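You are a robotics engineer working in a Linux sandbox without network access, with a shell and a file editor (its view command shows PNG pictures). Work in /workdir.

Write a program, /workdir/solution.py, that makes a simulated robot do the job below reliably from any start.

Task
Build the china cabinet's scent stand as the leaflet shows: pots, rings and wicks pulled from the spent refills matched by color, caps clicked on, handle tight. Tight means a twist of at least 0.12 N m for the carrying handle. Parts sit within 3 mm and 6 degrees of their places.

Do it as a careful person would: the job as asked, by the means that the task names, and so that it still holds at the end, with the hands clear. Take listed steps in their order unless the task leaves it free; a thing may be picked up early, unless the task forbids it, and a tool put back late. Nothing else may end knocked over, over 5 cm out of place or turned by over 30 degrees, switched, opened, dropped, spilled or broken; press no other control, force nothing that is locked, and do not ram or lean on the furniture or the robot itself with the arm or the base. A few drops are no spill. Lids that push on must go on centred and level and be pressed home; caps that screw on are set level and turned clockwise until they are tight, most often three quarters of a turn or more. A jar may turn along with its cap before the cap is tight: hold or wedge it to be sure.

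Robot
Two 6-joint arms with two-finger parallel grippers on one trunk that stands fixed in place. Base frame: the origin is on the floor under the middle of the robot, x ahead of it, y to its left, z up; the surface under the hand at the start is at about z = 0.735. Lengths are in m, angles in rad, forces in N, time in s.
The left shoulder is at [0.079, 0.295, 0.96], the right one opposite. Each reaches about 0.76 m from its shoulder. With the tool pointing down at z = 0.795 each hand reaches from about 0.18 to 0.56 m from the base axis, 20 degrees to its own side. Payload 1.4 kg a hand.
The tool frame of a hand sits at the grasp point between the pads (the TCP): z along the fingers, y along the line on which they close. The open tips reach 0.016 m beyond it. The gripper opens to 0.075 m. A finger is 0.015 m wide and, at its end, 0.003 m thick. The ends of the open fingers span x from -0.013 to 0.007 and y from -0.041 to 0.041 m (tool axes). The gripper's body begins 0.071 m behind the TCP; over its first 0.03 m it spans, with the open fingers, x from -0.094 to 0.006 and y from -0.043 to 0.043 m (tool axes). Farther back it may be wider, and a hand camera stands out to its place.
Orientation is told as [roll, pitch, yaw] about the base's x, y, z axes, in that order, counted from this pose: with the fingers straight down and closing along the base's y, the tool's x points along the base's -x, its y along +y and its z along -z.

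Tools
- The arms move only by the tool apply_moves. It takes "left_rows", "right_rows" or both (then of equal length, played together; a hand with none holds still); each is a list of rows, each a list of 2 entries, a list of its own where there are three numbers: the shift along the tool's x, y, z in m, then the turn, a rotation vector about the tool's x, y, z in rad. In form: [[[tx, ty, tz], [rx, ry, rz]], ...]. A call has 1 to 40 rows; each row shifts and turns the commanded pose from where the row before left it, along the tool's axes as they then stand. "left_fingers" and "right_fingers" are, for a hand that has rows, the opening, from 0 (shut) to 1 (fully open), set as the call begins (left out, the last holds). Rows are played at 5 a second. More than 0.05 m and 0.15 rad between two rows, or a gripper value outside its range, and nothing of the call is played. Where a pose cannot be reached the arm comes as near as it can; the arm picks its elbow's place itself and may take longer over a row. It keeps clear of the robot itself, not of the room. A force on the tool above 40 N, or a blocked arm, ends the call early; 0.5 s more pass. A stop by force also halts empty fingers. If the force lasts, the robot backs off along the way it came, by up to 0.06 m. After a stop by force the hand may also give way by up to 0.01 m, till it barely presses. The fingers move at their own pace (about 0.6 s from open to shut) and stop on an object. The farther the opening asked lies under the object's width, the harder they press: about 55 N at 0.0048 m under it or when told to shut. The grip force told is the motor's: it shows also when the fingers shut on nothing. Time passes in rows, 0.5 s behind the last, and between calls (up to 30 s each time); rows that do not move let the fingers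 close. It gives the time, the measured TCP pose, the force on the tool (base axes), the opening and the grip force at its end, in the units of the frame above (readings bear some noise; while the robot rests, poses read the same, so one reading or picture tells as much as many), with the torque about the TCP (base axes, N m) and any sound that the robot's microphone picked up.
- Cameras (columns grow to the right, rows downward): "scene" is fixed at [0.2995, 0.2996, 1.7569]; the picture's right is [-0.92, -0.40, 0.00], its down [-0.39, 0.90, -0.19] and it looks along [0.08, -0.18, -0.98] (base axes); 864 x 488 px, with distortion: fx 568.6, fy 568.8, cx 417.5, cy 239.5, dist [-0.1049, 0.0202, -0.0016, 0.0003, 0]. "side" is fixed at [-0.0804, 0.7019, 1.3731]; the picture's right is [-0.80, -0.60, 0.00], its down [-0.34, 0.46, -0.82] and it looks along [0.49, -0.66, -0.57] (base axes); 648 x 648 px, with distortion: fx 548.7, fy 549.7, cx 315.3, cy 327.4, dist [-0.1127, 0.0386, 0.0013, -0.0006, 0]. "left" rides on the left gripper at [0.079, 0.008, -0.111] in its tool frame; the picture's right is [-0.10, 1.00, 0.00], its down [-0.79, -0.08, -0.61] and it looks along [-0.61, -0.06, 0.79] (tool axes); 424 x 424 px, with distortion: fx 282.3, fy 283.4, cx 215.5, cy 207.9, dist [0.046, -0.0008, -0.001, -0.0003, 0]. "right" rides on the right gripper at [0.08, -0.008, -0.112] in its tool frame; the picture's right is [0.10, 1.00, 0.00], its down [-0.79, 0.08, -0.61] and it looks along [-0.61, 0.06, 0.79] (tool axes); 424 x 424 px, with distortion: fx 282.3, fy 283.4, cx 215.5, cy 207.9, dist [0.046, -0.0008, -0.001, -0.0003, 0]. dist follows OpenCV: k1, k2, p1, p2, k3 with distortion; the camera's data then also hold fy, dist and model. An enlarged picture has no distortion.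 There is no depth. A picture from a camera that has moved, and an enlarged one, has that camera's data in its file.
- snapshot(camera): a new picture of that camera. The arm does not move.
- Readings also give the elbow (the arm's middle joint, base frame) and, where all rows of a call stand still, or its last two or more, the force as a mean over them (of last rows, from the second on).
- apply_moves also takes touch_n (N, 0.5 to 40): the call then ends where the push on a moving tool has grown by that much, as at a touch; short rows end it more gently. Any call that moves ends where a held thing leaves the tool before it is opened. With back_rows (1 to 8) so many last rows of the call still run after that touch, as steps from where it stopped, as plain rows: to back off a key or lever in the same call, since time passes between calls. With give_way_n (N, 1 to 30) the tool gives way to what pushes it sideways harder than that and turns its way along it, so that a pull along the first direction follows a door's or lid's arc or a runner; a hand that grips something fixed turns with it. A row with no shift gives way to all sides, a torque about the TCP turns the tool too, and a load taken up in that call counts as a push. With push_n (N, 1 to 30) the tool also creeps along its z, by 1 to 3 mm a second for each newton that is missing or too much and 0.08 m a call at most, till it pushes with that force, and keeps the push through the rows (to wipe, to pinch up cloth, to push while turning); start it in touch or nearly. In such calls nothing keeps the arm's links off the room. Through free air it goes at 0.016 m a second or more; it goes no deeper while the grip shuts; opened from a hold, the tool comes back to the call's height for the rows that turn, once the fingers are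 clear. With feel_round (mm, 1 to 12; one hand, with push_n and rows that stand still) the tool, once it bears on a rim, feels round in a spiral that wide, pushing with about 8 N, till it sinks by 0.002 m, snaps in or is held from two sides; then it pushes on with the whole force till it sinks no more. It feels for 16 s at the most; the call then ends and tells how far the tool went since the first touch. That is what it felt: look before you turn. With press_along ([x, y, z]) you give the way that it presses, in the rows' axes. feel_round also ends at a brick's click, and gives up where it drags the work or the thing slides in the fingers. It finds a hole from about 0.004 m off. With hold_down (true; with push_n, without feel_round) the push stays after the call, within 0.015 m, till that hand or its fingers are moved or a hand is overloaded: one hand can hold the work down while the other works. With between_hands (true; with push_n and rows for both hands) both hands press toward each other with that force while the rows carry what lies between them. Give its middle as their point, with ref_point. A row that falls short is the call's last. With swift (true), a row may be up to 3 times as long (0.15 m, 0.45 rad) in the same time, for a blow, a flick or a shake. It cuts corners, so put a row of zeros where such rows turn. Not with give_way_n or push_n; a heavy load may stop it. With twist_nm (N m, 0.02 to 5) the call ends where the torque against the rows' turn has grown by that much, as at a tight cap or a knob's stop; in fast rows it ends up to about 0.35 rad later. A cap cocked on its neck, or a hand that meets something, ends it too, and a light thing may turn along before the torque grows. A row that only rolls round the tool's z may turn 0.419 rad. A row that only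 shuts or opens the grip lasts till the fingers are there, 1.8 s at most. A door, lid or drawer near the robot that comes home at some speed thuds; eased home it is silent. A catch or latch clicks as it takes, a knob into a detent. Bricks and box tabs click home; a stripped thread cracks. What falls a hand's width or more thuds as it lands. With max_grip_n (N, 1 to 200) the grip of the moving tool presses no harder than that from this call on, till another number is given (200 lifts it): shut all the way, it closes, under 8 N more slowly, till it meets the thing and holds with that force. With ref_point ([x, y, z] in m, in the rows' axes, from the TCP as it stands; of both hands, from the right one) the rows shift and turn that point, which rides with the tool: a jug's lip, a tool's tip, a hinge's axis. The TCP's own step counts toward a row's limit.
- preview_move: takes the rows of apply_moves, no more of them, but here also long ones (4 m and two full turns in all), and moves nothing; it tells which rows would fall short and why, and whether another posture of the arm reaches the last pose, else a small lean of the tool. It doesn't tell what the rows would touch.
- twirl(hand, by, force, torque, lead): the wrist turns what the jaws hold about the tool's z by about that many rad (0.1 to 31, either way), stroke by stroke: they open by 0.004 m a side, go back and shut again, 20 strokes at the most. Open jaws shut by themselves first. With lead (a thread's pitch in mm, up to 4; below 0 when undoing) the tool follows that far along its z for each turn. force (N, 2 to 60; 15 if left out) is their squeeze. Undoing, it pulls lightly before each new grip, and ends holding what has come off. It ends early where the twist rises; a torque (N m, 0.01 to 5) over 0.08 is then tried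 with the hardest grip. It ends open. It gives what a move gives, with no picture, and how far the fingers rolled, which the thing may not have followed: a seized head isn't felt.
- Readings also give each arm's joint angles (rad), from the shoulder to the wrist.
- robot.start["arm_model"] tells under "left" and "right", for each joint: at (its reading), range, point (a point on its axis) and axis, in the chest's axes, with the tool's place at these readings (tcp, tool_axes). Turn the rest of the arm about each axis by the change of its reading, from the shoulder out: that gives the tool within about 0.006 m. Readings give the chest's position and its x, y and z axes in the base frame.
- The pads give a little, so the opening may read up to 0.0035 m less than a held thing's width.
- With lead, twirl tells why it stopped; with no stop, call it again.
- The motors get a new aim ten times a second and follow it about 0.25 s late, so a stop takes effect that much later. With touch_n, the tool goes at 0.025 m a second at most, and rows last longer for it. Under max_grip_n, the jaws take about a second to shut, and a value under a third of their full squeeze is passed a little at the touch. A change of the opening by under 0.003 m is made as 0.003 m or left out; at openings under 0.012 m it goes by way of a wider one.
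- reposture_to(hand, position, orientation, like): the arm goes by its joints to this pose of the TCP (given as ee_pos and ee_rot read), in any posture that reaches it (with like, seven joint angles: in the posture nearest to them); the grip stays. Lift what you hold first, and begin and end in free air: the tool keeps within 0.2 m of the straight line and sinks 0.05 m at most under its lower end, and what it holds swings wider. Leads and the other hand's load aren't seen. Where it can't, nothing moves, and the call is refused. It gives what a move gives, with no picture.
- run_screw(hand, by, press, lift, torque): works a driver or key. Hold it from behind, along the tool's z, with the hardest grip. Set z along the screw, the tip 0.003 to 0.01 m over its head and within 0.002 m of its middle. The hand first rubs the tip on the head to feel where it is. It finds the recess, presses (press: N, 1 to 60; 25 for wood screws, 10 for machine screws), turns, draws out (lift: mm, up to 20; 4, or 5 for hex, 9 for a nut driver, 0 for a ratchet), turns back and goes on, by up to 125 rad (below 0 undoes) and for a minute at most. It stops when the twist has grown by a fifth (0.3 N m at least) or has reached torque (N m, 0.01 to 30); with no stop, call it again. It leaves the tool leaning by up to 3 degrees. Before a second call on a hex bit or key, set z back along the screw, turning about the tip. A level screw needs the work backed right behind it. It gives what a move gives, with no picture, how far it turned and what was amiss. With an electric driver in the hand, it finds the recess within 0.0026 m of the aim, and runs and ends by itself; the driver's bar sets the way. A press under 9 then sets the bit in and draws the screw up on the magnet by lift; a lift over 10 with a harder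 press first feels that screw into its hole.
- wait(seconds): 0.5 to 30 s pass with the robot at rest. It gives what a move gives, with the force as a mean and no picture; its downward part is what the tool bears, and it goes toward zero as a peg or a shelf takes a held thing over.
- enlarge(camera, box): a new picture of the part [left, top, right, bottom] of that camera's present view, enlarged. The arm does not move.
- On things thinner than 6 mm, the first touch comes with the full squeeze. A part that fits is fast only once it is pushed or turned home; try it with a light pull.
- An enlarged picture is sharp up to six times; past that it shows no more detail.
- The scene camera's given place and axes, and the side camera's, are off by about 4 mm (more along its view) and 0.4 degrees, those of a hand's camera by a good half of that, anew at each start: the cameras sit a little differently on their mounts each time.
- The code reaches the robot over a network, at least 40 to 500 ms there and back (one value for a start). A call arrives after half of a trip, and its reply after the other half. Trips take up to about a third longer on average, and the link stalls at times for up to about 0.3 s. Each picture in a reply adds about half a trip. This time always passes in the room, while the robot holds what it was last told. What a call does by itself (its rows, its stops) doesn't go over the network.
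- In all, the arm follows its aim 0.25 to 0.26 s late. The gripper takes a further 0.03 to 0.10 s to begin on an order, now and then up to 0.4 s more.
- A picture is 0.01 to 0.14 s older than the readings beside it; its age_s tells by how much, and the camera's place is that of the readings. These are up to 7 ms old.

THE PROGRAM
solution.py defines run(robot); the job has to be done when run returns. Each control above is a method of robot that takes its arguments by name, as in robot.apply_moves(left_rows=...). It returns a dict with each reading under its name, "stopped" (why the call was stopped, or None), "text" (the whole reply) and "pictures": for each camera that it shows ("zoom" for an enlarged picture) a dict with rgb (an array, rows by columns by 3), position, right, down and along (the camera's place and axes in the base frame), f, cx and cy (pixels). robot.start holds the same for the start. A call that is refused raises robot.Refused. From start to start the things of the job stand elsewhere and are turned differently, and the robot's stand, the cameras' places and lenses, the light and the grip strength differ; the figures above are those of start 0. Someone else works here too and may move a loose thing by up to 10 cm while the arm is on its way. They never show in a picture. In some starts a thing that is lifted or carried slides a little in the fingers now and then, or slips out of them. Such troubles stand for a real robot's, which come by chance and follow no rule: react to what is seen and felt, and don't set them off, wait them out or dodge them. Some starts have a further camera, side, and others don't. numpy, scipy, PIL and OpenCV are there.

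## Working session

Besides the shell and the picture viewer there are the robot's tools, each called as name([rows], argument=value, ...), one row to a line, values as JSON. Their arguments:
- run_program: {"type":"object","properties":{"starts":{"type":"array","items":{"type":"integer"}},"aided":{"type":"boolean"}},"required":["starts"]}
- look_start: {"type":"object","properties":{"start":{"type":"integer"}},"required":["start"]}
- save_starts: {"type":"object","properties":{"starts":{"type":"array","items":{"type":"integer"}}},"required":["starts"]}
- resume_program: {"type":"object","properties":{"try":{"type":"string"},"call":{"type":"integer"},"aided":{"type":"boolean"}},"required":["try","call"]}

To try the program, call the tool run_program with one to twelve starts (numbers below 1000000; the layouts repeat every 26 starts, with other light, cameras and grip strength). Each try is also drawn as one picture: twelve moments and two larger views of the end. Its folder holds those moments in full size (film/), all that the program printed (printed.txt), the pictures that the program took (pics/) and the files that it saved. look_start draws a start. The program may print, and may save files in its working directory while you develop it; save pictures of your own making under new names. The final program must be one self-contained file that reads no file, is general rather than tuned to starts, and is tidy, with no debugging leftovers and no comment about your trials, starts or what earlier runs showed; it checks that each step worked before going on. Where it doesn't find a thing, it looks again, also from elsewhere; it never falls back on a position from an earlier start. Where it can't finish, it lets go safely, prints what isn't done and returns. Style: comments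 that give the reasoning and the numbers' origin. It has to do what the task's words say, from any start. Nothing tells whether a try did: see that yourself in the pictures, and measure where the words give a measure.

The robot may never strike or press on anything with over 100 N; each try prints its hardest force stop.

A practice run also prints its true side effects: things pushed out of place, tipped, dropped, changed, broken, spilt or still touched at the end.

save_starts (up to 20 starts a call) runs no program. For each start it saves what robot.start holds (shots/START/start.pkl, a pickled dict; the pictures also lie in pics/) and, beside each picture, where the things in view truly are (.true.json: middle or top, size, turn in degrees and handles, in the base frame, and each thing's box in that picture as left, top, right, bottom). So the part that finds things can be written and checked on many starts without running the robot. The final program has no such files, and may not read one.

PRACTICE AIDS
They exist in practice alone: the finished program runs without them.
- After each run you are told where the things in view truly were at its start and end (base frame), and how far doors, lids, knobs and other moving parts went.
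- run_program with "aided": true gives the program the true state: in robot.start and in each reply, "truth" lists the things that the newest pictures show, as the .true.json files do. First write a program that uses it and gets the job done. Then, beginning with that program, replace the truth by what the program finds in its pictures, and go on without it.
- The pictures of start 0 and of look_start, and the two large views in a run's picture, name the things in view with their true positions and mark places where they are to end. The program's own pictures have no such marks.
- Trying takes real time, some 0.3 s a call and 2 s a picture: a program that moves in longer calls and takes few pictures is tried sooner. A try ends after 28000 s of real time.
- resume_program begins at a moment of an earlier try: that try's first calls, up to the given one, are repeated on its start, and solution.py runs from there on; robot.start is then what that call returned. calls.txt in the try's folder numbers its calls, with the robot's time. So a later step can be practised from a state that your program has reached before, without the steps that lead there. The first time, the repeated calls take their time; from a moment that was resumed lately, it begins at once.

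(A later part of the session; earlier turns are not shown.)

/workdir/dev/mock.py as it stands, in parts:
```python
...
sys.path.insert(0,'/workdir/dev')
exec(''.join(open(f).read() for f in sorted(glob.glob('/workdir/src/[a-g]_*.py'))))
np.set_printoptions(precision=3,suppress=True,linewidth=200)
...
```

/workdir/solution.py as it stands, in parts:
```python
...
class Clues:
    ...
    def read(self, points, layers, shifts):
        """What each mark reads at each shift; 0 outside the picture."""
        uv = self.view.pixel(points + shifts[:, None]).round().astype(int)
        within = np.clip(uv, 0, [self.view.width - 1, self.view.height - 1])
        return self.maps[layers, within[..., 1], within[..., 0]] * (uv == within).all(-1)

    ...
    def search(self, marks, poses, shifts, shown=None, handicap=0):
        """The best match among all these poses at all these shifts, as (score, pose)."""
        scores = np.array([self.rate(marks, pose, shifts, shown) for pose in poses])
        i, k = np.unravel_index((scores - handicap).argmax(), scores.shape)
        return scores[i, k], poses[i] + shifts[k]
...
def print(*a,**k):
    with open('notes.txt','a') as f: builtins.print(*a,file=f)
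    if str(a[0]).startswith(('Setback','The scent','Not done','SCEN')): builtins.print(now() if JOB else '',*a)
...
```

run_program(starts=[53,55,56,59,61,62,64,66], aided=true)

```text
start 53: the program ran to its end; ended at 360 s after 230 calls; force stops 0; side effects: none; picture: runs/035_start53/film.png
truly, at the start (base frame, m): yellow scent pot middle [0.33, -0.066, 0.773], turned 96.0 degrees; yellow wick middle [0.365, 0.332, 0.788], turned -99.0 degrees; purple scent pot middle [0.315, 0.22, 0.773], turned -9.0 degrees; purple wick middle [0.365, -0.138, 0.788], turned -93.0 degrees; red scent pot middle [0.481, -0.059, 0.773], turned -56.0 degrees; red wick middle [0.44, 0.427, 0.788], turned -87.0 degrees; green scent pot middle [0.41, 0.246, 0.773], turned 2.0 degrees; green wick middle [0.44, -0.233, 0.788], turned -81.0 degrees; pierced cap middle [0.524, 0.226, 0.759], turned 46.0 degrees; pierced cap middle [0.573, 0.023, 0.759], turned -27.0 degrees; pierced cap middle [0.496, 0.289, 0.759], turned 0.0 degrees; pierced cap middle [0.574, -0.09, 0.759], turned 27.0 degrees; carrying handle middle [0.565, 0.097, 0.808], turned 0.0 degrees; lilac refill bottle middle [0.365, -0.138, 0.773], turned -93.0 degrees; lemon refill bottle middle [0.365, 0.332, 0.773], turned -99.0 degrees; cherry refill bottle middle [0.44, 0.427, 0.773], turned -87.0 degrees
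truly, at the end (base frame, m): yellow scent pot middle [0.474, 0.14, 0.789], turned 115.0 degrees; yellow wick middle [0.474, 0.14, 0.807], turned -135.0 degrees; purple scent pot middle [0.315, 0.22, 0.773], turned -9.0 degrees; purple wick middle [0.365, -0.138, 0.788], turned -93.0 degrees; red scent pot middle [0.482, -0.06, 0.773], turned -56.0 degrees; red wick middle [0.44, 0.427, 0.788], turned -87.0 degrees; green scent pot middle [0.41, 0.246, 0.773], turned 2.0 degrees; green wick middle [0.44, -0.233, 0.788], turned -81.0 degrees; pierced cap middle [0.52, 0.23, 0.759], turned 134.0 degrees; pierced cap middle [0.57, 0.018, 0.759], turned -115.0 degrees; pierced cap middle [0.496, 0.288, 0.759], turned -84.0 degrees; pierced cap middle [0.573, -0.089, 0.759], turned 111.0 degrees; carrying handle middle [0.565, 0.097, 0.808], turned 0.0 degrees; lemon refill bottle middle [0.364, 0.332, 0.773], turned -126.0 degrees; cherry refill bottle middle [0.44, 0.427, 0.773], turned -87.0 degrees; pine refill bottle middle [0.44, -0.233, 0.773], turned -81.0 degrees
 SCENARIO 0
[  85 t  140 r  212 c  26] Setback: fake.
[ 103 t  157 r  258 c  33] Setback: the yellow empty refill has fallen off its wick.
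[ 149 t  228 r  380 c  57] Setback: the left arm stopped: stopped in row 4 (left hand): the held thing left the tool; the commanded pose is now the measured one.
[ 230 t  359 r  597 c  99] The scent stand is built.

start 55: the program ran to its end; ended at 354 s after 179 calls; force stops 0; side effects: none; picture: runs/035_start55/film.png
truly, at the start (base frame, m): yellow scent pot middle [0.302, -0.106, 0.773], turned 21.0 degrees; yellow wick middle [0.365, 0.282, 0.788], turned -99.0 degrees; purple scent pot middle [0.334, 0.217, 0.773], turned 163.0 degrees; purple wick middle [0.365, -0.188, 0.788], turned -93.0 degrees; red scent pot middle [0.416, -0.08, 0.773], turned -4.0 degrees; red wick middle [0.44, 0.377, 0.788], turned -87.0 degrees; green scent pot middle [0.412, 0.165, 0.773], turned -172.0 degrees; green wick middle [0.44, -0.283, 0.788], turned -81.0 degrees; pierced cap middle [0.578, 0.201, 0.759], turned -76.0 degrees; pierced cap middle [0.54, -0.054, 0.759], turned 157.0 degrees; pierced cap middle [0.489, 0.239, 0.759], turned -86.0 degrees; pierced cap middle [0.579, -0.19, 0.759], turned 61.0 degrees; carrying handle middle [0.565, 0.047, 0.808], turned 0.0 degrees; lilac refill bottle middle [0.365, -0.188, 0.773], turned -93.0 degrees; marble scent stand middle [0.43, 0.047, 0.758], turned -90.0 degrees; lemon refill bottle middle [0.365, 0.282, 0.773], turned -99.0 degrees
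truly, at the end (base frame, m): yellow scent pot middle [0.471, 0.09, 0.789], turned 57.0 degrees; yellow wick middle [0.471, 0.09, 0.807], turned -176.0 degrees; purple scent pot middle [0.334, 0.217, 0.773], turned 163.0 degrees; purple wick middle [0.365, -0.188, 0.788], turned -93.0 degrees; red scent pot middle [0.416, -0.08, 0.773], turned -4.0 degrees; red wick middle [0.44, 0.377, 0.788], turned -87.0 degrees; green scent pot middle [0.412, 0.165, 0.773], turned -172.0 degrees; green wick middle [0.44, -0.283, 0.788], turned -81.0 degrees; pierced cap middle [0.572, 0.199, 0.759], turned -164.0 degrees; pierced cap middle [0.538, -0.059, 0.759], turned -115.0 degrees; pierced cap middle [0.488, 0.238, 0.759], turned -170.0 degrees; pierced cap middle [0.578, -0.19, 0.759], turned 144.0 degrees; carrying handle middle [0.565, 0.047, 0.808], turned 0.0 degrees; lemon refill bottle middle [0.363, 0.279, 0.773], turned -54.0 degrees; cherry refill bottle middle [0.44, 0.377, 0.773], turned -87.0 degrees; pine refill bottle middle [0.44, -0.283, 0.773], turned -81.0 degrees
 SCENARIO 0
[  80 t  169 r  234 c  22] Setback: fake.
[  96 t  190 r  284 c  28] Setback: the yellow empty refill has fallen off its wick.
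[ 179 t  351 r  577 c  69] The scent stand is built.

start 56: the program ran to its end; ended at 334 s after 211 calls; force stops 0; side effects: none; picture: runs/035_start56/film.png
truly, at the start (base frame, m): yellow scent pot middle [0.347, -0.167, 0.773], turned -90.0 degrees; yellow wick middle [0.365, 0.232, 0.788], turned -99.0 degrees; purple scent pot middle [0.35, 0.142, 0.773], turned -90.0 degrees; purple wick middle [0.365, -0.238, 0.788], turned -93.0 degrees; red scent pot middle [0.498, -0.141, 0.773], turned -35.0 degrees; red wick middle [0.44, 0.327, 0.788], turned -87.0 degrees; green scent pot middle [0.475, 0.125, 0.773], turned 172.0 degrees; green wick middle [0.44, -0.333, 0.788], turned -81.0 degrees; pierced cap middle [0.545, 0.127, 0.764], turned 0.0 degrees; pierced cap middle [0.561, -0.058, 0.759], turned -113.0 degrees; pierced cap middle [0.645, 0.126, 0.751], turned -42.0 degrees; pierced cap middle [0.524, -0.216, 0.759], turned -69.0 degrees; carrying handle middle [0.565, -0.003, 0.808], turned 0.0 degrees; lemon refill bottle middle [0.365, 0.232, 0.773], turned -99.0 degrees; lilac refill bottle middle [0.365, -0.238, 0.773], turned -93.0 degrees; marble scent stand middle [0.43, -0.003, 0.758], turned -90.0 degrees
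truly, at the end (base frame, m): yellow scent pot middle [0.347, -0.167, 0.773], turned -90.0 degrees; yellow wick middle [0.365, 0.232, 0.788], turned -99.0 degrees; purple scent pot middle [0.35, 0.142, 0.773], turned -90.0 degrees; purple wick middle [0.365, -0.238, 0.788], turned -93.0 degrees; red scent pot middle [0.498, -0.141, 0.773], turned -35.0 degrees; red wick middle [0.44, 0.327, 0.788], turned -87.0 degrees; green scent pot middle [0.386, -0.046, 0.789], turned 147.0 degrees; green wick middle [0.387, -0.046, 0.807], turned -31.0 degrees; pierced cap middle [0.545, 0.127, 0.764], turned 0.0 degrees; pierced cap middle [0.566, -0.06, 0.759], turned -24.0 degrees; pierced cap middle [0.645, 0.126, 0.751], turned -42.0 degrees; pierced cap middle [0.523, -0.216, 0.759], turned -152.0 degrees; carrying handle middle [0.565, -0.003, 0.808], turned 0.0 degrees; lilac refill bottle middle [0.365, -0.238, 0.773], turned -93.0 degrees; pine refill bottle middle [0.44, -0.33, 0.773], turned -88.0 degrees; lemon refill bottle middle [0.365, 0.232, 0.773], turned -99.0 degrees
 SCENARIO 1
[  85 t  138 r  208 c  21] Setback: fake.
[ 101 t  156 r  254 c  26] Setback: the green empty refill has fallen off its wick.
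[ 211 t  333 r  565 c  70] The scent stand is built.

start 59: the program ran to its end; ended at 332 s after 193 calls; force stops 0; side effects: none; picture: runs/035_start59/film.png
truly, at the start (base frame, m): yellow scent pot middle [0.315, -0.011, 0.773], turned 31.0 degrees; yellow wick middle [0.365, 0.382, 0.788], turned -99.0 degrees; purple scent pot middle [0.33, 0.305, 0.773], turned -142.0 degrees; purple wick middle [0.365, -0.088, 0.788], turned -93.0 degrees; red scent pot middle [0.493, 0.027, 0.773], turned 48.0 degrees; red wick middle [0.44, 0.477, 0.788], turned -87.0 degrees; green scent pot middle [0.461, 0.294, 0.773], turned -13.0 degrees; green wick middle [0.44, -0.183, 0.788], turned -81.0 degrees; pierced cap middle [0.605, 0.332, 0.759], turned 93.0 degrees; pierced cap middle [0.553, 0.099, 0.759], turned 170.0 degrees; pierced cap middle [0.516, 0.349, 0.759], turned 180.0 degrees; pierced cap middle [0.651, -0.002, 0.751], turned 61.0 degrees; carrying handle middle [0.565, 0.147, 0.808], turned 0.0 degrees; lilac refill bottle middle [0.365, -0.088, 0.773], turned -93.0 degrees; lemon refill bottle middle [0.365, 0.382, 0.773], turned -99.0 degrees; cherry refill bottle middle [0.44, 0.477, 0.773], turned -87.0 degrees
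truly, at the end (base frame, m): yellow scent pot middle [0.315, -0.011, 0.773], turned 31.0 degrees; yellow wick middle [0.365, 0.382, 0.788], turned -99.0 degrees; purple scent pot middle [0.33, 0.305, 0.773], turned -142.0 degrees; purple wick middle [0.365, -0.088, 0.788], turned -93.0 degrees; red scent pot middle [0.388, 0.19, 0.789], turned 72.0 degrees; red wick middle [0.387, 0.19, 0.807], turned -148.0 degrees; green scent pot middle [0.461, 0.294, 0.773], turned -13.0 degrees; green wick middle [0.44, -0.183, 0.788], turned -81.0 degrees; pierced cap middle [0.599, 0.332, 0.759], turned -179.0 degrees; pierced cap middle [0.552, 0.093, 0.759], turned -101.0 degrees; pierced cap middle [0.516, 0.317, 0.759], turned -90.0 degrees; pierced cap middle [0.651, -0.002, 0.751], turned 61.0 degrees; carrying handle middle [0.565, 0.147, 0.808], turned 0.0 degrees; lemon refill bottle middle [0.365, 0.382, 0.773], turned -99.0 degrees; cherry refill bottle middle [0.442, 0.476, 0.773], turned -96.0 degrees; pine refill bottle middle [0.44, -0.183, 0.773], turned -81.0 degrees
 SCENARIO 3
[  75 t  128 r  184 c  20] Setback: the red refill has slipped from the left hand.
[ 193 t  331 r  575 c  56] The scent stand is built.

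start 61: the program ran to its end; ended at 535 s after 285 calls; force stops 0; side effects: none; picture: runs/035_start61/film.png
truly, at the start (base frame, m): yellow scent pot middle [0.419, -0.113, 0.773], turned -37.0 degrees; yellow wick middle [0.415, 0.282, 0.788], turned -99.0 degrees; purple scent pot middle [0.427, 0.177, 0.773], turned -93.0 degrees; purple wick middle [0.415, -0.188, 0.788], turned -93.0 degrees; red scent pot middle [0.485, -0.098, 0.773], turned -90.0 degrees; red wick middle [0.49, 0.377, 0.788], turned -87.0 degrees; green scent pot middle [0.509, 0.204, 0.773], turned -136.0 degrees; green wick middle [0.49, -0.283, 0.788], turned -81.0 degrees; pierced cap middle [0.718, 0.242, 0.751], turned 35.0 degrees; pierced cap middle [0.727, -0.058, 0.751], turned -149.0 degrees; pierced cap middle [0.634, 0.291, 0.759], turned 170.0 degrees; pierced cap middle [0.642, -0.149, 0.759], turned -154.0 degrees; carrying handle middle [0.615, 0.047, 0.808], turned 0.0 degrees; lilac refill bottle middle [0.415, -0.188, 0.773], turned -93.0 degrees; lemon refill bottle middle [0.415, 0.282, 0.773], turned -99.0 degrees; cherry refill bottle middle [0.49, 0.377, 0.773], turned -87.0 degrees
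truly, at the end (base frame, m): yellow scent pot middle [0.411, -0.126, 0.773], turned -25.0 degrees; yellow wick middle [0.415, 0.282, 0.788], turned -99.0 degrees; purple scent pot middle [0.524, 0.005, 0.789], turned -104.0 degrees; purple wick middle [0.523, 0.005, 0.807], turned -3.0 degrees; red scent pot middle [0.488, -0.099, 0.773], turned -78.0 degrees; red wick middle [0.49, 0.377, 0.788], turned -87.0 degrees; green scent pot middle [0.509, 0.204, 0.773], turned -136.0 degrees; green wick middle [0.49, -0.283, 0.788], turned -81.0 degrees; pierced cap middle [0.718, 0.242, 0.751], turned 35.0 degrees; pierced cap middle [0.727, -0.058, 0.751], turned -149.0 degrees; pierced cap middle [0.634, 0.289, 0.759], turned -106.0 degrees; pierced cap middle [0.641, -0.147, 0.759], turned 121.0 degrees; carrying handle middle [0.615, 0.047, 0.808], turned 0.0 degrees; lemon refill bottle middle [0.415, 0.282, 0.773], turned -99.0 degrees; cherry refill bottle middle [0.49, 0.377, 0.773], turned -87.0 degrees; lilac refill bottle middle [0.415, -0.185, 0.773], turned -53.0 degrees
 SCENARIO 2
[  79 t  128 r  188 c  21] Setback: the purple refill has slipped from the right hand.
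[ 285 t  534 r  851 c 143] The scent stand is built.

start 62: the program ran to its end; ended at 352 s after 198 calls; force stops 0; side effects: none; picture: runs/035_start62/film.png
truly, at the start (base frame, m): yellow scent pot middle [0.312, 0.01, 0.773], turned 127.0 degrees; yellow wick middle [0.365, 0.382, 0.788], turned -99.0 degrees; purple scent pot middle [0.318, 0.276, 0.773], turned 119.0 degrees; purple wick middle [0.365, -0.088, 0.788], turned -93.0 degrees; red scent pot middle [0.464, 0.019, 0.773], turned -58.0 degrees; red wick middle [0.44, 0.477, 0.788], turned -87.0 degrees; green scent pot middle [0.464, 0.272, 0.773], turned 92.0 degrees; green wick middle [0.44, -0.183, 0.788], turned -81.0 degrees; pierced cap middle [0.577, 0.287, 0.759], turned -130.0 degrees; pierced cap middle [0.637, 0.063, 0.751], turned 18.0 degrees; pierced cap middle [0.643, 0.362, 0.751], turned 7.0 degrees; pierced cap middle [0.504, -0.068, 0.759], turned 22.0 degrees; carrying handle middle [0.565, 0.147, 0.808], turned 0.0 degrees; lilac refill bottle middle [0.365, -0.088, 0.773], turned -93.0 degrees; lemon refill bottle middle [0.365, 0.382, 0.773], turned -99.0 degrees; marble scent stand middle [0.43, 0.147, 0.758], turned -90.0 degrees
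truly, at the end (base frame, m): yellow scent pot middle [0.312, 0.01, 0.773], turned 127.0 degrees; yellow wick middle [0.365, 0.382, 0.788], turned -99.0 degrees; purple scent pot middle [0.318, 0.276, 0.773], turned 119.0 degrees; purple wick middle [0.365, -0.088, 0.788], turned -93.0 degrees; red scent pot middle [0.387, 0.19, 0.789], turned -33.0 degrees; red wick middle [0.387, 0.191, 0.807], turned -94.0 degrees; green scent pot middle [0.464, 0.272, 0.773], turned 92.0 degrees; green wick middle [0.44, -0.183, 0.788], turned -81.0 degrees; pierced cap middle [0.572, 0.286, 0.759], turned -166.0 degrees; pierced cap middle [0.629, 0.06, 0.751], turned 18.0 degrees; pierced cap middle [0.643, 0.362, 0.751], turned 7.0 degrees; pierced cap middle [0.505, -0.069, 0.759], turned -54.0 degrees; carrying handle middle [0.565, 0.147, 0.808], turned 0.0 degrees; lemon refill bottle middle [0.365, 0.382, 0.773], turned -99.0 degrees; cherry refill bottle middle [0.441, 0.477, 0.773], turned -52.0 degrees; pine refill bottle middle [0.44, -0.183, 0.773], turned -81.0 degrees
 SCENARIO 3
[  76 t  135 r  188 c  22] Setback: the red refill has slipped from the left hand.
[ 198 t  350 r  592 c  62] The scent stand is built.

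start 64: the program ran to its end; ended at 269 s after 163 calls; force stops 0; side effects: none; picture: runs/035_start64/film.png
truly, at the start (base frame, m): yellow scent pot middle [0.251, -0.098, 0.773], turned 152.0 degrees; yellow wick middle [0.315, 0.232, 0.788], turned -99.0 degrees; purple scent pot middle [0.303, 0.117, 0.773], turned -8.0 degrees; purple wick middle [0.315, -0.238, 0.788], turned -93.0 degrees; red scent pot middle [0.42, -0.146, 0.773], turned 129.0 degrees; red wick middle [0.39, 0.327, 0.788], turned -87.0 degrees; green scent pot middle [0.403, 0.137, 0.773], turned 51.0 degrees; green wick middle [0.39, -0.333, 0.788], turned -81.0 degrees; pierced cap middle [0.538, 0.138, 0.759], turned -2.0 degrees; pierced cap middle [0.593, -0.079, 0.751], turned 12.0 degrees; pierced cap middle [0.465, 0.162, 0.759], turned -99.0 degrees; pierced cap middle [0.515, -0.239, 0.759], turned 138.0 degrees; carrying handle middle [0.515, -0.003, 0.808], turned 0.0 degrees; lilac refill bottle middle [0.315, -0.238, 0.773], turned -93.0 degrees; cherry refill bottle middle [0.39, 0.327, 0.773], turned -87.0 degrees; marble scent stand middle [0.38, -0.003, 0.758], turned -90.0 degrees
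truly, at the end (base frame, m): yellow scent pot middle [0.251, -0.098, 0.773], turned 152.0 degrees; yellow wick middle [0.315, 0.232, 0.788], turned -99.0 degrees; purple scent pot middle [0.424, -0.046, 0.789], turned -33.0 degrees; purple wick middle [0.423, -0.047, 0.807], turned -118.0 degrees; red scent pot middle [0.42, -0.147, 0.773], turned 131.0 degrees; red wick middle [0.39, 0.327, 0.788], turned -87.0 degrees; green scent pot middle [0.403, 0.137, 0.773], turned 51.0 degrees; green wick middle [0.39, -0.333, 0.788], turned -81.0 degrees; pierced cap middle [0.538, 0.132, 0.759], turned -91.0 degrees; pierced cap middle [0.593, -0.079, 0.751], turned 12.0 degrees; pierced cap middle [0.466, 0.162, 0.759], turned -15.0 degrees; pierced cap middle [0.515, -0.24, 0.759], turned -139.0 degrees; carrying handle middle [0.515, -0.003, 0.808], turned 0.0 degrees; cherry refill bottle middle [0.39, 0.327, 0.773], turned -87.0 degrees; pine refill bottle middle [0.39, -0.333, 0.773], turned -81.0 degrees; lemon refill bottle middle [0.315, 0.232, 0.773], turned -99.0 degrees
 SCENARIO 2
[  71 t  115 r  171 c  25] Setback: the purple refill has slipped from the right hand.
[ 163 t  268 r  451 c  64] The scent stand is built.

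start 66: the program ran to its end; ended at 488 s after 266 calls; force stops 0; side effects: none; picture: runs/035_start66/film.png
truly, at the start (base frame, m): yellow scent pot middle [0.37, -0.026, 0.773], turned 139.0 degrees; yellow wick middle [0.365, 0.332, 0.788], turned -99.0 degrees; purple scent pot middle [0.306, 0.221, 0.773], turned 152.0 degrees; purple wick middle [0.365, -0.138, 0.788], turned -93.0 degrees; red scent pot middle [0.493, -0.016, 0.773], turned 8.0 degrees; red wick middle [0.44, 0.427, 0.788], turned -87.0 degrees; green scent pot middle [0.476, 0.256, 0.773], turned 48.0 degrees; green wick middle [0.44, -0.233, 0.788], turned -81.0 degrees; pierced cap middle [0.602, 0.213, 0.759], turned -96.0 degrees; pierced cap middle [0.573, -0.011, 0.759], turned -146.0 degrees; pierced cap middle [0.522, 0.335, 0.759], turned -148.0 degrees; pierced cap middle [0.604, -0.093, 0.759], turned 116.0 degrees; carrying handle middle [0.565, 0.097, 0.808], turned 0.0 degrees; lilac refill bottle middle [0.365, -0.138, 0.773], turned -93.0 degrees; marble scent stand middle [0.43, 0.097, 0.758], turned -90.0 degrees; grey baize board middle [0.45, 0.097, 0.745], turned -90.0 degrees
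truly, at the end (base frame, m): yellow scent pot middle [0.37, -0.026, 0.773], turned 139.0 degrees; yellow wick middle [0.365, 0.332, 0.788], turned -99.0 degrees; purple scent pot middle [0.306, 0.221, 0.773], turned 152.0 degrees; purple wick middle [0.365, -0.138, 0.788], turned -93.0 degrees; red scent pot middle [0.494, -0.015, 0.773], turned 8.0 degrees; red wick middle [0.44, 0.427, 0.788], turned -87.0 degrees; green scent pot middle [0.387, 0.054, 0.789], turned 11.0 degrees; green wick middle [0.387, 0.053, 0.807], turned -49.0 degrees; pierced cap middle [0.602, 0.213, 0.759], turned -96.0 degrees; pierced cap middle [0.573, -0.011, 0.759], turned -146.0 degrees; pierced cap middle [0.522, 0.335, 0.759], turned -148.0 degrees; pierced cap middle [0.604, -0.094, 0.759], turned 116.0 degrees; carrying handle middle [0.565, 0.097, 0.808], turned 0.0 degrees; lemon refill bottle middle [0.365, 0.332, 0.773], turned -99.0 degrees; cherry refill bottle middle [0.44, 0.427, 0.773], turned -87.0 degrees; pine refill bottle middle [0.446, -0.232, 0.773], turned -161.0 degrees
 SCENARIO 1
[  84 t  155 r  228 c  24] Setback: fake.
[ 100 t  173 r  279 c  31] Setback: the green empty refill has fallen off its wick.
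[ 135 t  238 r  382 c  51] Setback: the green empty refill is not where it was.
[ 266 t  486 r  768 c 121] The scent stand is built.
```

```bash
cd /workdir; cp -r src src_v5; cat > src/header.txt <<'E'
"""Builds the china cabinet's scent stand in the leaflet's order: pots, wicks, caps, handle.

Seeing: the scene camera surveys the table, and models of the parts are matched to its picture.
Before every grasp and every insertion the hand's own camera looks again, at the part and at the
stand, because the motors' readings are some millimetres and degrees off.

Planning: each part is planned backward from its seat, with a model of the arms and the room.
A part that lies on its side is first stood up, or laid where a hand can stand it up.

Checking: a pot or a wick is looked at where it was left, a cap has to be heard to snap on, and the
handle has to stop the wrist twice. After any setback the hands withdraw, the table is surveyed
anew, and the work goes on from what is seen.
"""

E
cat > dev/tidy.py <<'E'
import glob,re,ast,sys
s=open('/workdir/src/header.txt').read()+''.join(open(f).read() for f in sorted(glob.glob('/workdir/src/[a-g]_*.py')))
s=re.sub(r"\n *finally:\n *note\('press'.*","",s)
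s=re.sub(r"\n *note\(.*","",s)
s=re.sub(r"\n *before = snap\(.*","",s)
assert not re.search(r"\b(note|snap)\(",s)
s=re.sub(r"\n+(# -{20,} [a-z])",r"\n\n\n\1",s).rstrip()+"\n"
open('/workdir/solution.py','w').write(s)
# names that are defined but never used
t=ast.parse(s);defs={};uses={}
for n in ast.walk(t):
    if isinstance(n,(ast.FunctionDef,ast.ClassDef)): defs[n.name]=n.lineno
    elif isinstance(n,ast.alias): defs[n.asname or n.name]=0
    elif isinstance(n,ast.Name): (defs if isinstance(n.ctx,ast.Store) else uses)[n.id]=n.lineno
    elif isinstance(n,ast.Attribute): (defs if isinstance(n.ctx,ast.Store) else uses)[n.attr]=n.lineno
print('unused:',{k:v for k,v in defs.items() if k not in uses and not k.startswith('_')})
for f in ast.walk(t):
    if isinstance(f,ast.FunctionDef):
        st={n.id for n in ast.walk(f) if isinstance(n,ast.Name) and isinstance(n.ctx,ast.Store)}|{a.arg for a in f.args.args}
        ld={n.id for n in ast.walk(f) if isinstance(n,ast.Name) and isinstance(n.ctx,ast.Load)}
        if st-ld-{'_'}: print('local unused',f.name,st-ld-{'_'})
        kw=[a.arg for a in f.args.args[len(f.args.args)-len(f.args.defaults):]]
L=s.split('\n');print(len(L),'lines; over 120:',sum(len(l)>120 for l in L),'max',max(map(len,L)))
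E
python3 dev/tidy.py; python3 -m pyflakes solution.py 2>&1 | head; awk 'length>124{print FNR": "length}' solution.py | tr '\n' ' '
```

```text
unused: {'run': 2193, 'torque': 898}
local unused stand_marks {'eye'}
local unused mat_edges {'eye'}
local unused leaflet_edges {'eye'}
local unused finger_edges {'eye'}
local unused clasp {'self'}
local unused press {'self'}
2212 lines; over 120: 46 max 153
python3.13: No module named pyflakes
394: 130 629: 138 646: 128 649: 127 651: 153 653: 128 655: 128 1196: 138 1213: 126 1229: 128 1234: 133 1288: 131 1316: 125 1324: 128 1339: 130 1405: 126 1496: 131 1539: 125 1556: 126 1705: 125 1935: 125 2037: 125 2085: 126 
```

```bash
cd /workdir; awk 'length>120 && !/note\(/{print FILENAME":"FNR":"$0}' src/[a-g]_*.py; grep -n -E "\.force|\.reply|\.torque|self\.robot\b" src/[a-g]_*.py | grep -v "note(" | cut -c1-150
```

```text
src/a_base.py:149:    cosine = min(max((r * r + h * h - UPPER_ARM ** 2 - FOREARM ** 2) / (2 * UPPER_ARM * FOREARM), -1), np.cos(LEAST_BEND))
src/a_base.py:379:        tints = [ramp(along[name] / norm(CHROMAS[name]), 0.25, 0.55) * ramp(along[name] / strength, 0.94, 0.975) for name in HUES]
src/a_base.py:386:        maps += [ramp(light, 0.1, 0.35) * ramp(strength, 0.2, 0.12), np.maximum(olive, tinted), ramp(busy, 0.015, 0.045),
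src/a_base.py:407:            seen = self.view.inside(points + shifts.mean(0)) & (shown(self.view, points) if shown and len(points) else True)
src/b_models.py:40:    return np.vstack([edge_rows(np.linspace(a, b, int(norm(b - a) / spacing) + 2)[1:-1], unit(b - a), cross(b - a, UP), ANY)
src/b_models.py:45:    return border(*(np.r_[MAT_HALF * corner, 0] for corner in ((1, 1), (-1, 1), (-1, -1), (1, -1), (1, 1))), spacing=0.025)
src/b_models.py:104:        return np.hypot(np.maximum(norm(points[:, :2]) - np.interp(z, self.z, self.r), 0), z - np.clip(z, 0, self.height))
src/b_models.py:156:        return np.vstack([self.edges(eye), edges[~self.hides(eye, edges[:, :3], -0.25 * MM, 1.5 * MM)], self.slots[facing]])
src/b_models.py:191:    for row, (low, high) in enumerate((((15.75, 10.65), (15.75, 17.55)), ((15.75, 19.6), (15.55, 26.5)), ((15.3, 28.55), (13.45, 34.5)))):
src/b_models.py:208:REFILL = Solid("refill", FLASK + [(3.5, 61.01), (3.5, 85)], [(9.6, 61, 90), (3.5, 85, 90)], FLASK_ZONES + [(2, TINTED, 63, 86)])
src/b_models.py:211:CAP = Solid("cap", [(16.4, 0), (16.4, 2), (15.7, 4), (15.6, 24), (15.2, 28.5), (13.4, 34.5), (10.1, 38.5), (6, 41.2), (1, 42)],
src/b_models.py:213:            [(3, BUSY, 0, 42), (1.5, WHITE, 0, 42), (2, RIBS, 11, 35), (-1, HOOPS, 3, 9), (1, HOOPS, 36, 41), (-2, BUSY, 0, 42, 8), (2, DARK, 0, 42, 5)],
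src/b_models.py:215:HANDLE = Solid("handle", [(11, 0), (11, 2.5), (8.5, 8), (7, 13), (5.5, 25), (4.2, 45), (5, 60), (5.9, 86), (4, 92.5), (6.5, 98),
src/b_models.py:217:               [(3, BUSY, 112, 130), (4, WHITE, 112, 130), (1, RIBS, 118, 128), (-2, BUSY, 0, 130, 8), (-2, DARK, 100, 130, 5)])
src/c_room.py:190:            wanted = np.minimum(np.minimum(ends[0] + 0.12 * at, ends[1] + 0.12 * at[::-1]), 0.02 if trial < 80 else 0.01)
src/e_sight.py:25:    return View(dict(rgb=rgb, position=eye, right=-EYE[1], down=-EYE[0], along=-UP, f=(eye[2] - MAT_Z) / MM, cx=cx, cy=cy))
src/e_sight.py:69:        corners = np.clip(lattice(*(np.linspace(low[i], high[i] - tile[i], counts[i]) for i in (0, 1))), 0, limit - tile)
src/e_sight.py:70:        boxes = [[int(v) for v in (*c, *(c + tile))] for c in corners if ((uv > c) & (uv < c + tile)).all(1).mean() > 0.03]
src/e_sight.py:71:        return from_above(wide, [View(self.robot.enlarge(camera="scene", box=box)["pictures"]["zoom"]) for box in boxes])
src/e_sight.py:87:        room.mat = find("mat", lambda eye: [(1, None, mat_edges(eye))], mat_edges, Pose(flat(room.stand.p) + UP * MAT_Z),
src/e_sight.py:89:        room.leaflet = find("leaflet", leaflet_marks, leaflet_edges, Pose([0.74, 0, TABLE_Z]), span(40, 2), (0.18, 0.35))
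src/e_sight.py:110:        return [uv for uv, p in zip(spots, points) if self.room.mat.inv()(p)[0] > TABLE_EDGE and norm(np.abs(p[:2]) - [0.06, 0.3]) < 0.76]
src/e_sight.py:128:        for kinds, any_way in (([POT], False), ([REFILL, BOTTLE], False), ([CAP, HANDLE], False), (list(EYE_CATCHERS), True)):
src/e_sight.py:144:                if score > LIKELY and not within(known, uv) and not within(known, top.pixel(pose(UP * EYE_CATCHERS[solid][1]))):
src/e_sight.py:148:                    rows.append([next((m for m in own if m.look in looks[t]), Match(0, pose, None, uv)) for t in wanted])
src/e_sight.py:150:                merits = [[m.score + self.tint(clues, t.solid, m.pose, t.colour) - (0.3 * norm(m.pose.p - t.pose.p) if t.pose else 0)
src/e_sight.py:204:            _, pose = Clues(top, self.mat_grey(top), 4).search(stand_marks, [room.stand.spun(yaw) for yaw in span(np.pi, 4 * DEG)],
src/e_sight.py:217:        located = arm.locate(view, self.stand_model, self.room.stand, lambda v, p: unhidden(v, p) & (v.depth(p) > 0.085))
src/e_sight.py:235:        distance = ((twists @ inverse_spread) * twists).sum(1)[:, None] + ((shifts @ inverse_spread[:3, :3]) * shifts).sum(1)
src/e_sight.py:243:        fits = [Fit(view, solid.close_edges, pose.spun(spin), spread, (8, 6, 4, 3, 2), pivot, shown, start, solid is not HANDLE)
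src/e_sight.py:256:        shifts = lattice(span(0.015, 0.0015), span(0.012, 0.0015), span(0.01, 0.01)) @ [across, cross(across, ahead), ahead]
src/e_sight.py:259:            guesses = [(pose, lattice(*[span(tilt, 6 * DEG)] * 2, [0]), spreads(np.array([6, 6, 4 if handed else 2]) * MM, tilt))]
src/e_sight.py:262:            propped = lattice(np.array([-18, -9, 9, 18]) * DEG, span(24 * DEG, 12 * DEG)) @ [unit(cross(UP, pose.z)), UP]
src/f_plan.py:34:    return Pose(UP * grip_figures(solid, upright)[0], hand_down(0, lean)).back(0 if upright else max(0.023 - solid.radius, 0))
src/f_plan.py:125:            cost, tool = plan_pick(self.spaces[way.arm], round_axis(pose, way.grip, spins), jaws_for(self.solid, way.grip).opening)
src/f_plan.py:168:            tools = [(100 * more, Pose(point, hand_down(yaw + askew, lean * DEG)).back(max(0.0215 - solid.radius, 0) + more))
src/f_plan.py:185:            cost, rest = cheapest([(cost, (spot, i)) for cost, spot in self.spots(arm) for i in range(len(YAWS))], there, 1.5)
src/f_plan.py:206:                                                                 (ZERO, stroke, UP * 0.025, stroke + UP * 0.025)], False)
src/g_job.py:116:                return self.pick(way.arm, thing, tool, errand if way.rest is None else partial(self.set_down, rest=way.rest))
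src/g_job.py:147:        turns = [EYE] if thing.upright else [swing(expected.pose.z * k, thing.pose.z * k) for k in (1, np.array([1, 1, 0]))]
src/g_job.py:349:            postures = list(takewhile(lambda q: q is not None, (a.joints_for(tool, 0.05) for a, tool, _, _ in stations)))
src/g_job.py:355:        _, meeting = cheapest([(cost + (tilt * DEG) ** 2, (place, yaw, tilt)) for cost, place in zip(costs, room.mat(places))
src/g_job.py:458:        spins, arm, grip = max(((self.plan_stroke(arm, grip.inv(), seat), arm, grip) for arm in self.arms for grip in grips),
src/g_job.py:506:                arm.play(aims(spins[-1], 0.125 if room.turns < THREAD - 1 else 0.06, 0), twist_nm=TIGHT * (1.6 + 0.4 * stops))
src/g_job.py:530:        strays = [(BOTTLE, t.colour) for t in room.loose + room.missing if t.solid is BOTTLE and (t.away or not t.upright)]
src/g_job.py:580:                thing.perched = thing.solid is not HANDLE and self.seat and norm(flat(thing.pose.p - self.seat.p)) < 0.006
src/d_arm.py:23:        self.robot, self.name, self.other = robot, name, None
src/d_arm.py:45:        self.force = np.array(reply[name + "_wrist_force"])
src/d_arm.py:46:        self.torque = np.array(reply[name + "_ft_torque"])
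src/d_arm.py:47:        self.width, self.reply = reply[name + "_width"], reply
src/d_arm.py:51:            reply = getattr(self.robot, control)(**arguments)
src/d_arm.py:52:        except self.robot.Refused as refusal:
src/d_arm.py:120:            return View(self.robot.snapshot(camera=self.name)["pictures"][self.name], pose)
src/d_arm.py:122:        return View(self.robot.enlarge(camera=self.name, box=box)["pictures"]["zoom"], pose)
src/e_sight.py:56:        self.robot, self.room, self.arms = robot, room, arms
src/e_sight.py:63:        wide = View(self.robot.snapshot(camera="scene")["pictures"]["scene"])
src/e_sight.py:71:        return from_above(wide, [View(self.robot.enlarge(camera="scene", box=box)["pictures"]["zoom"]) for box in boxes])
src/g_job.py:22:        self.robot, self.room = robot, Room()
```

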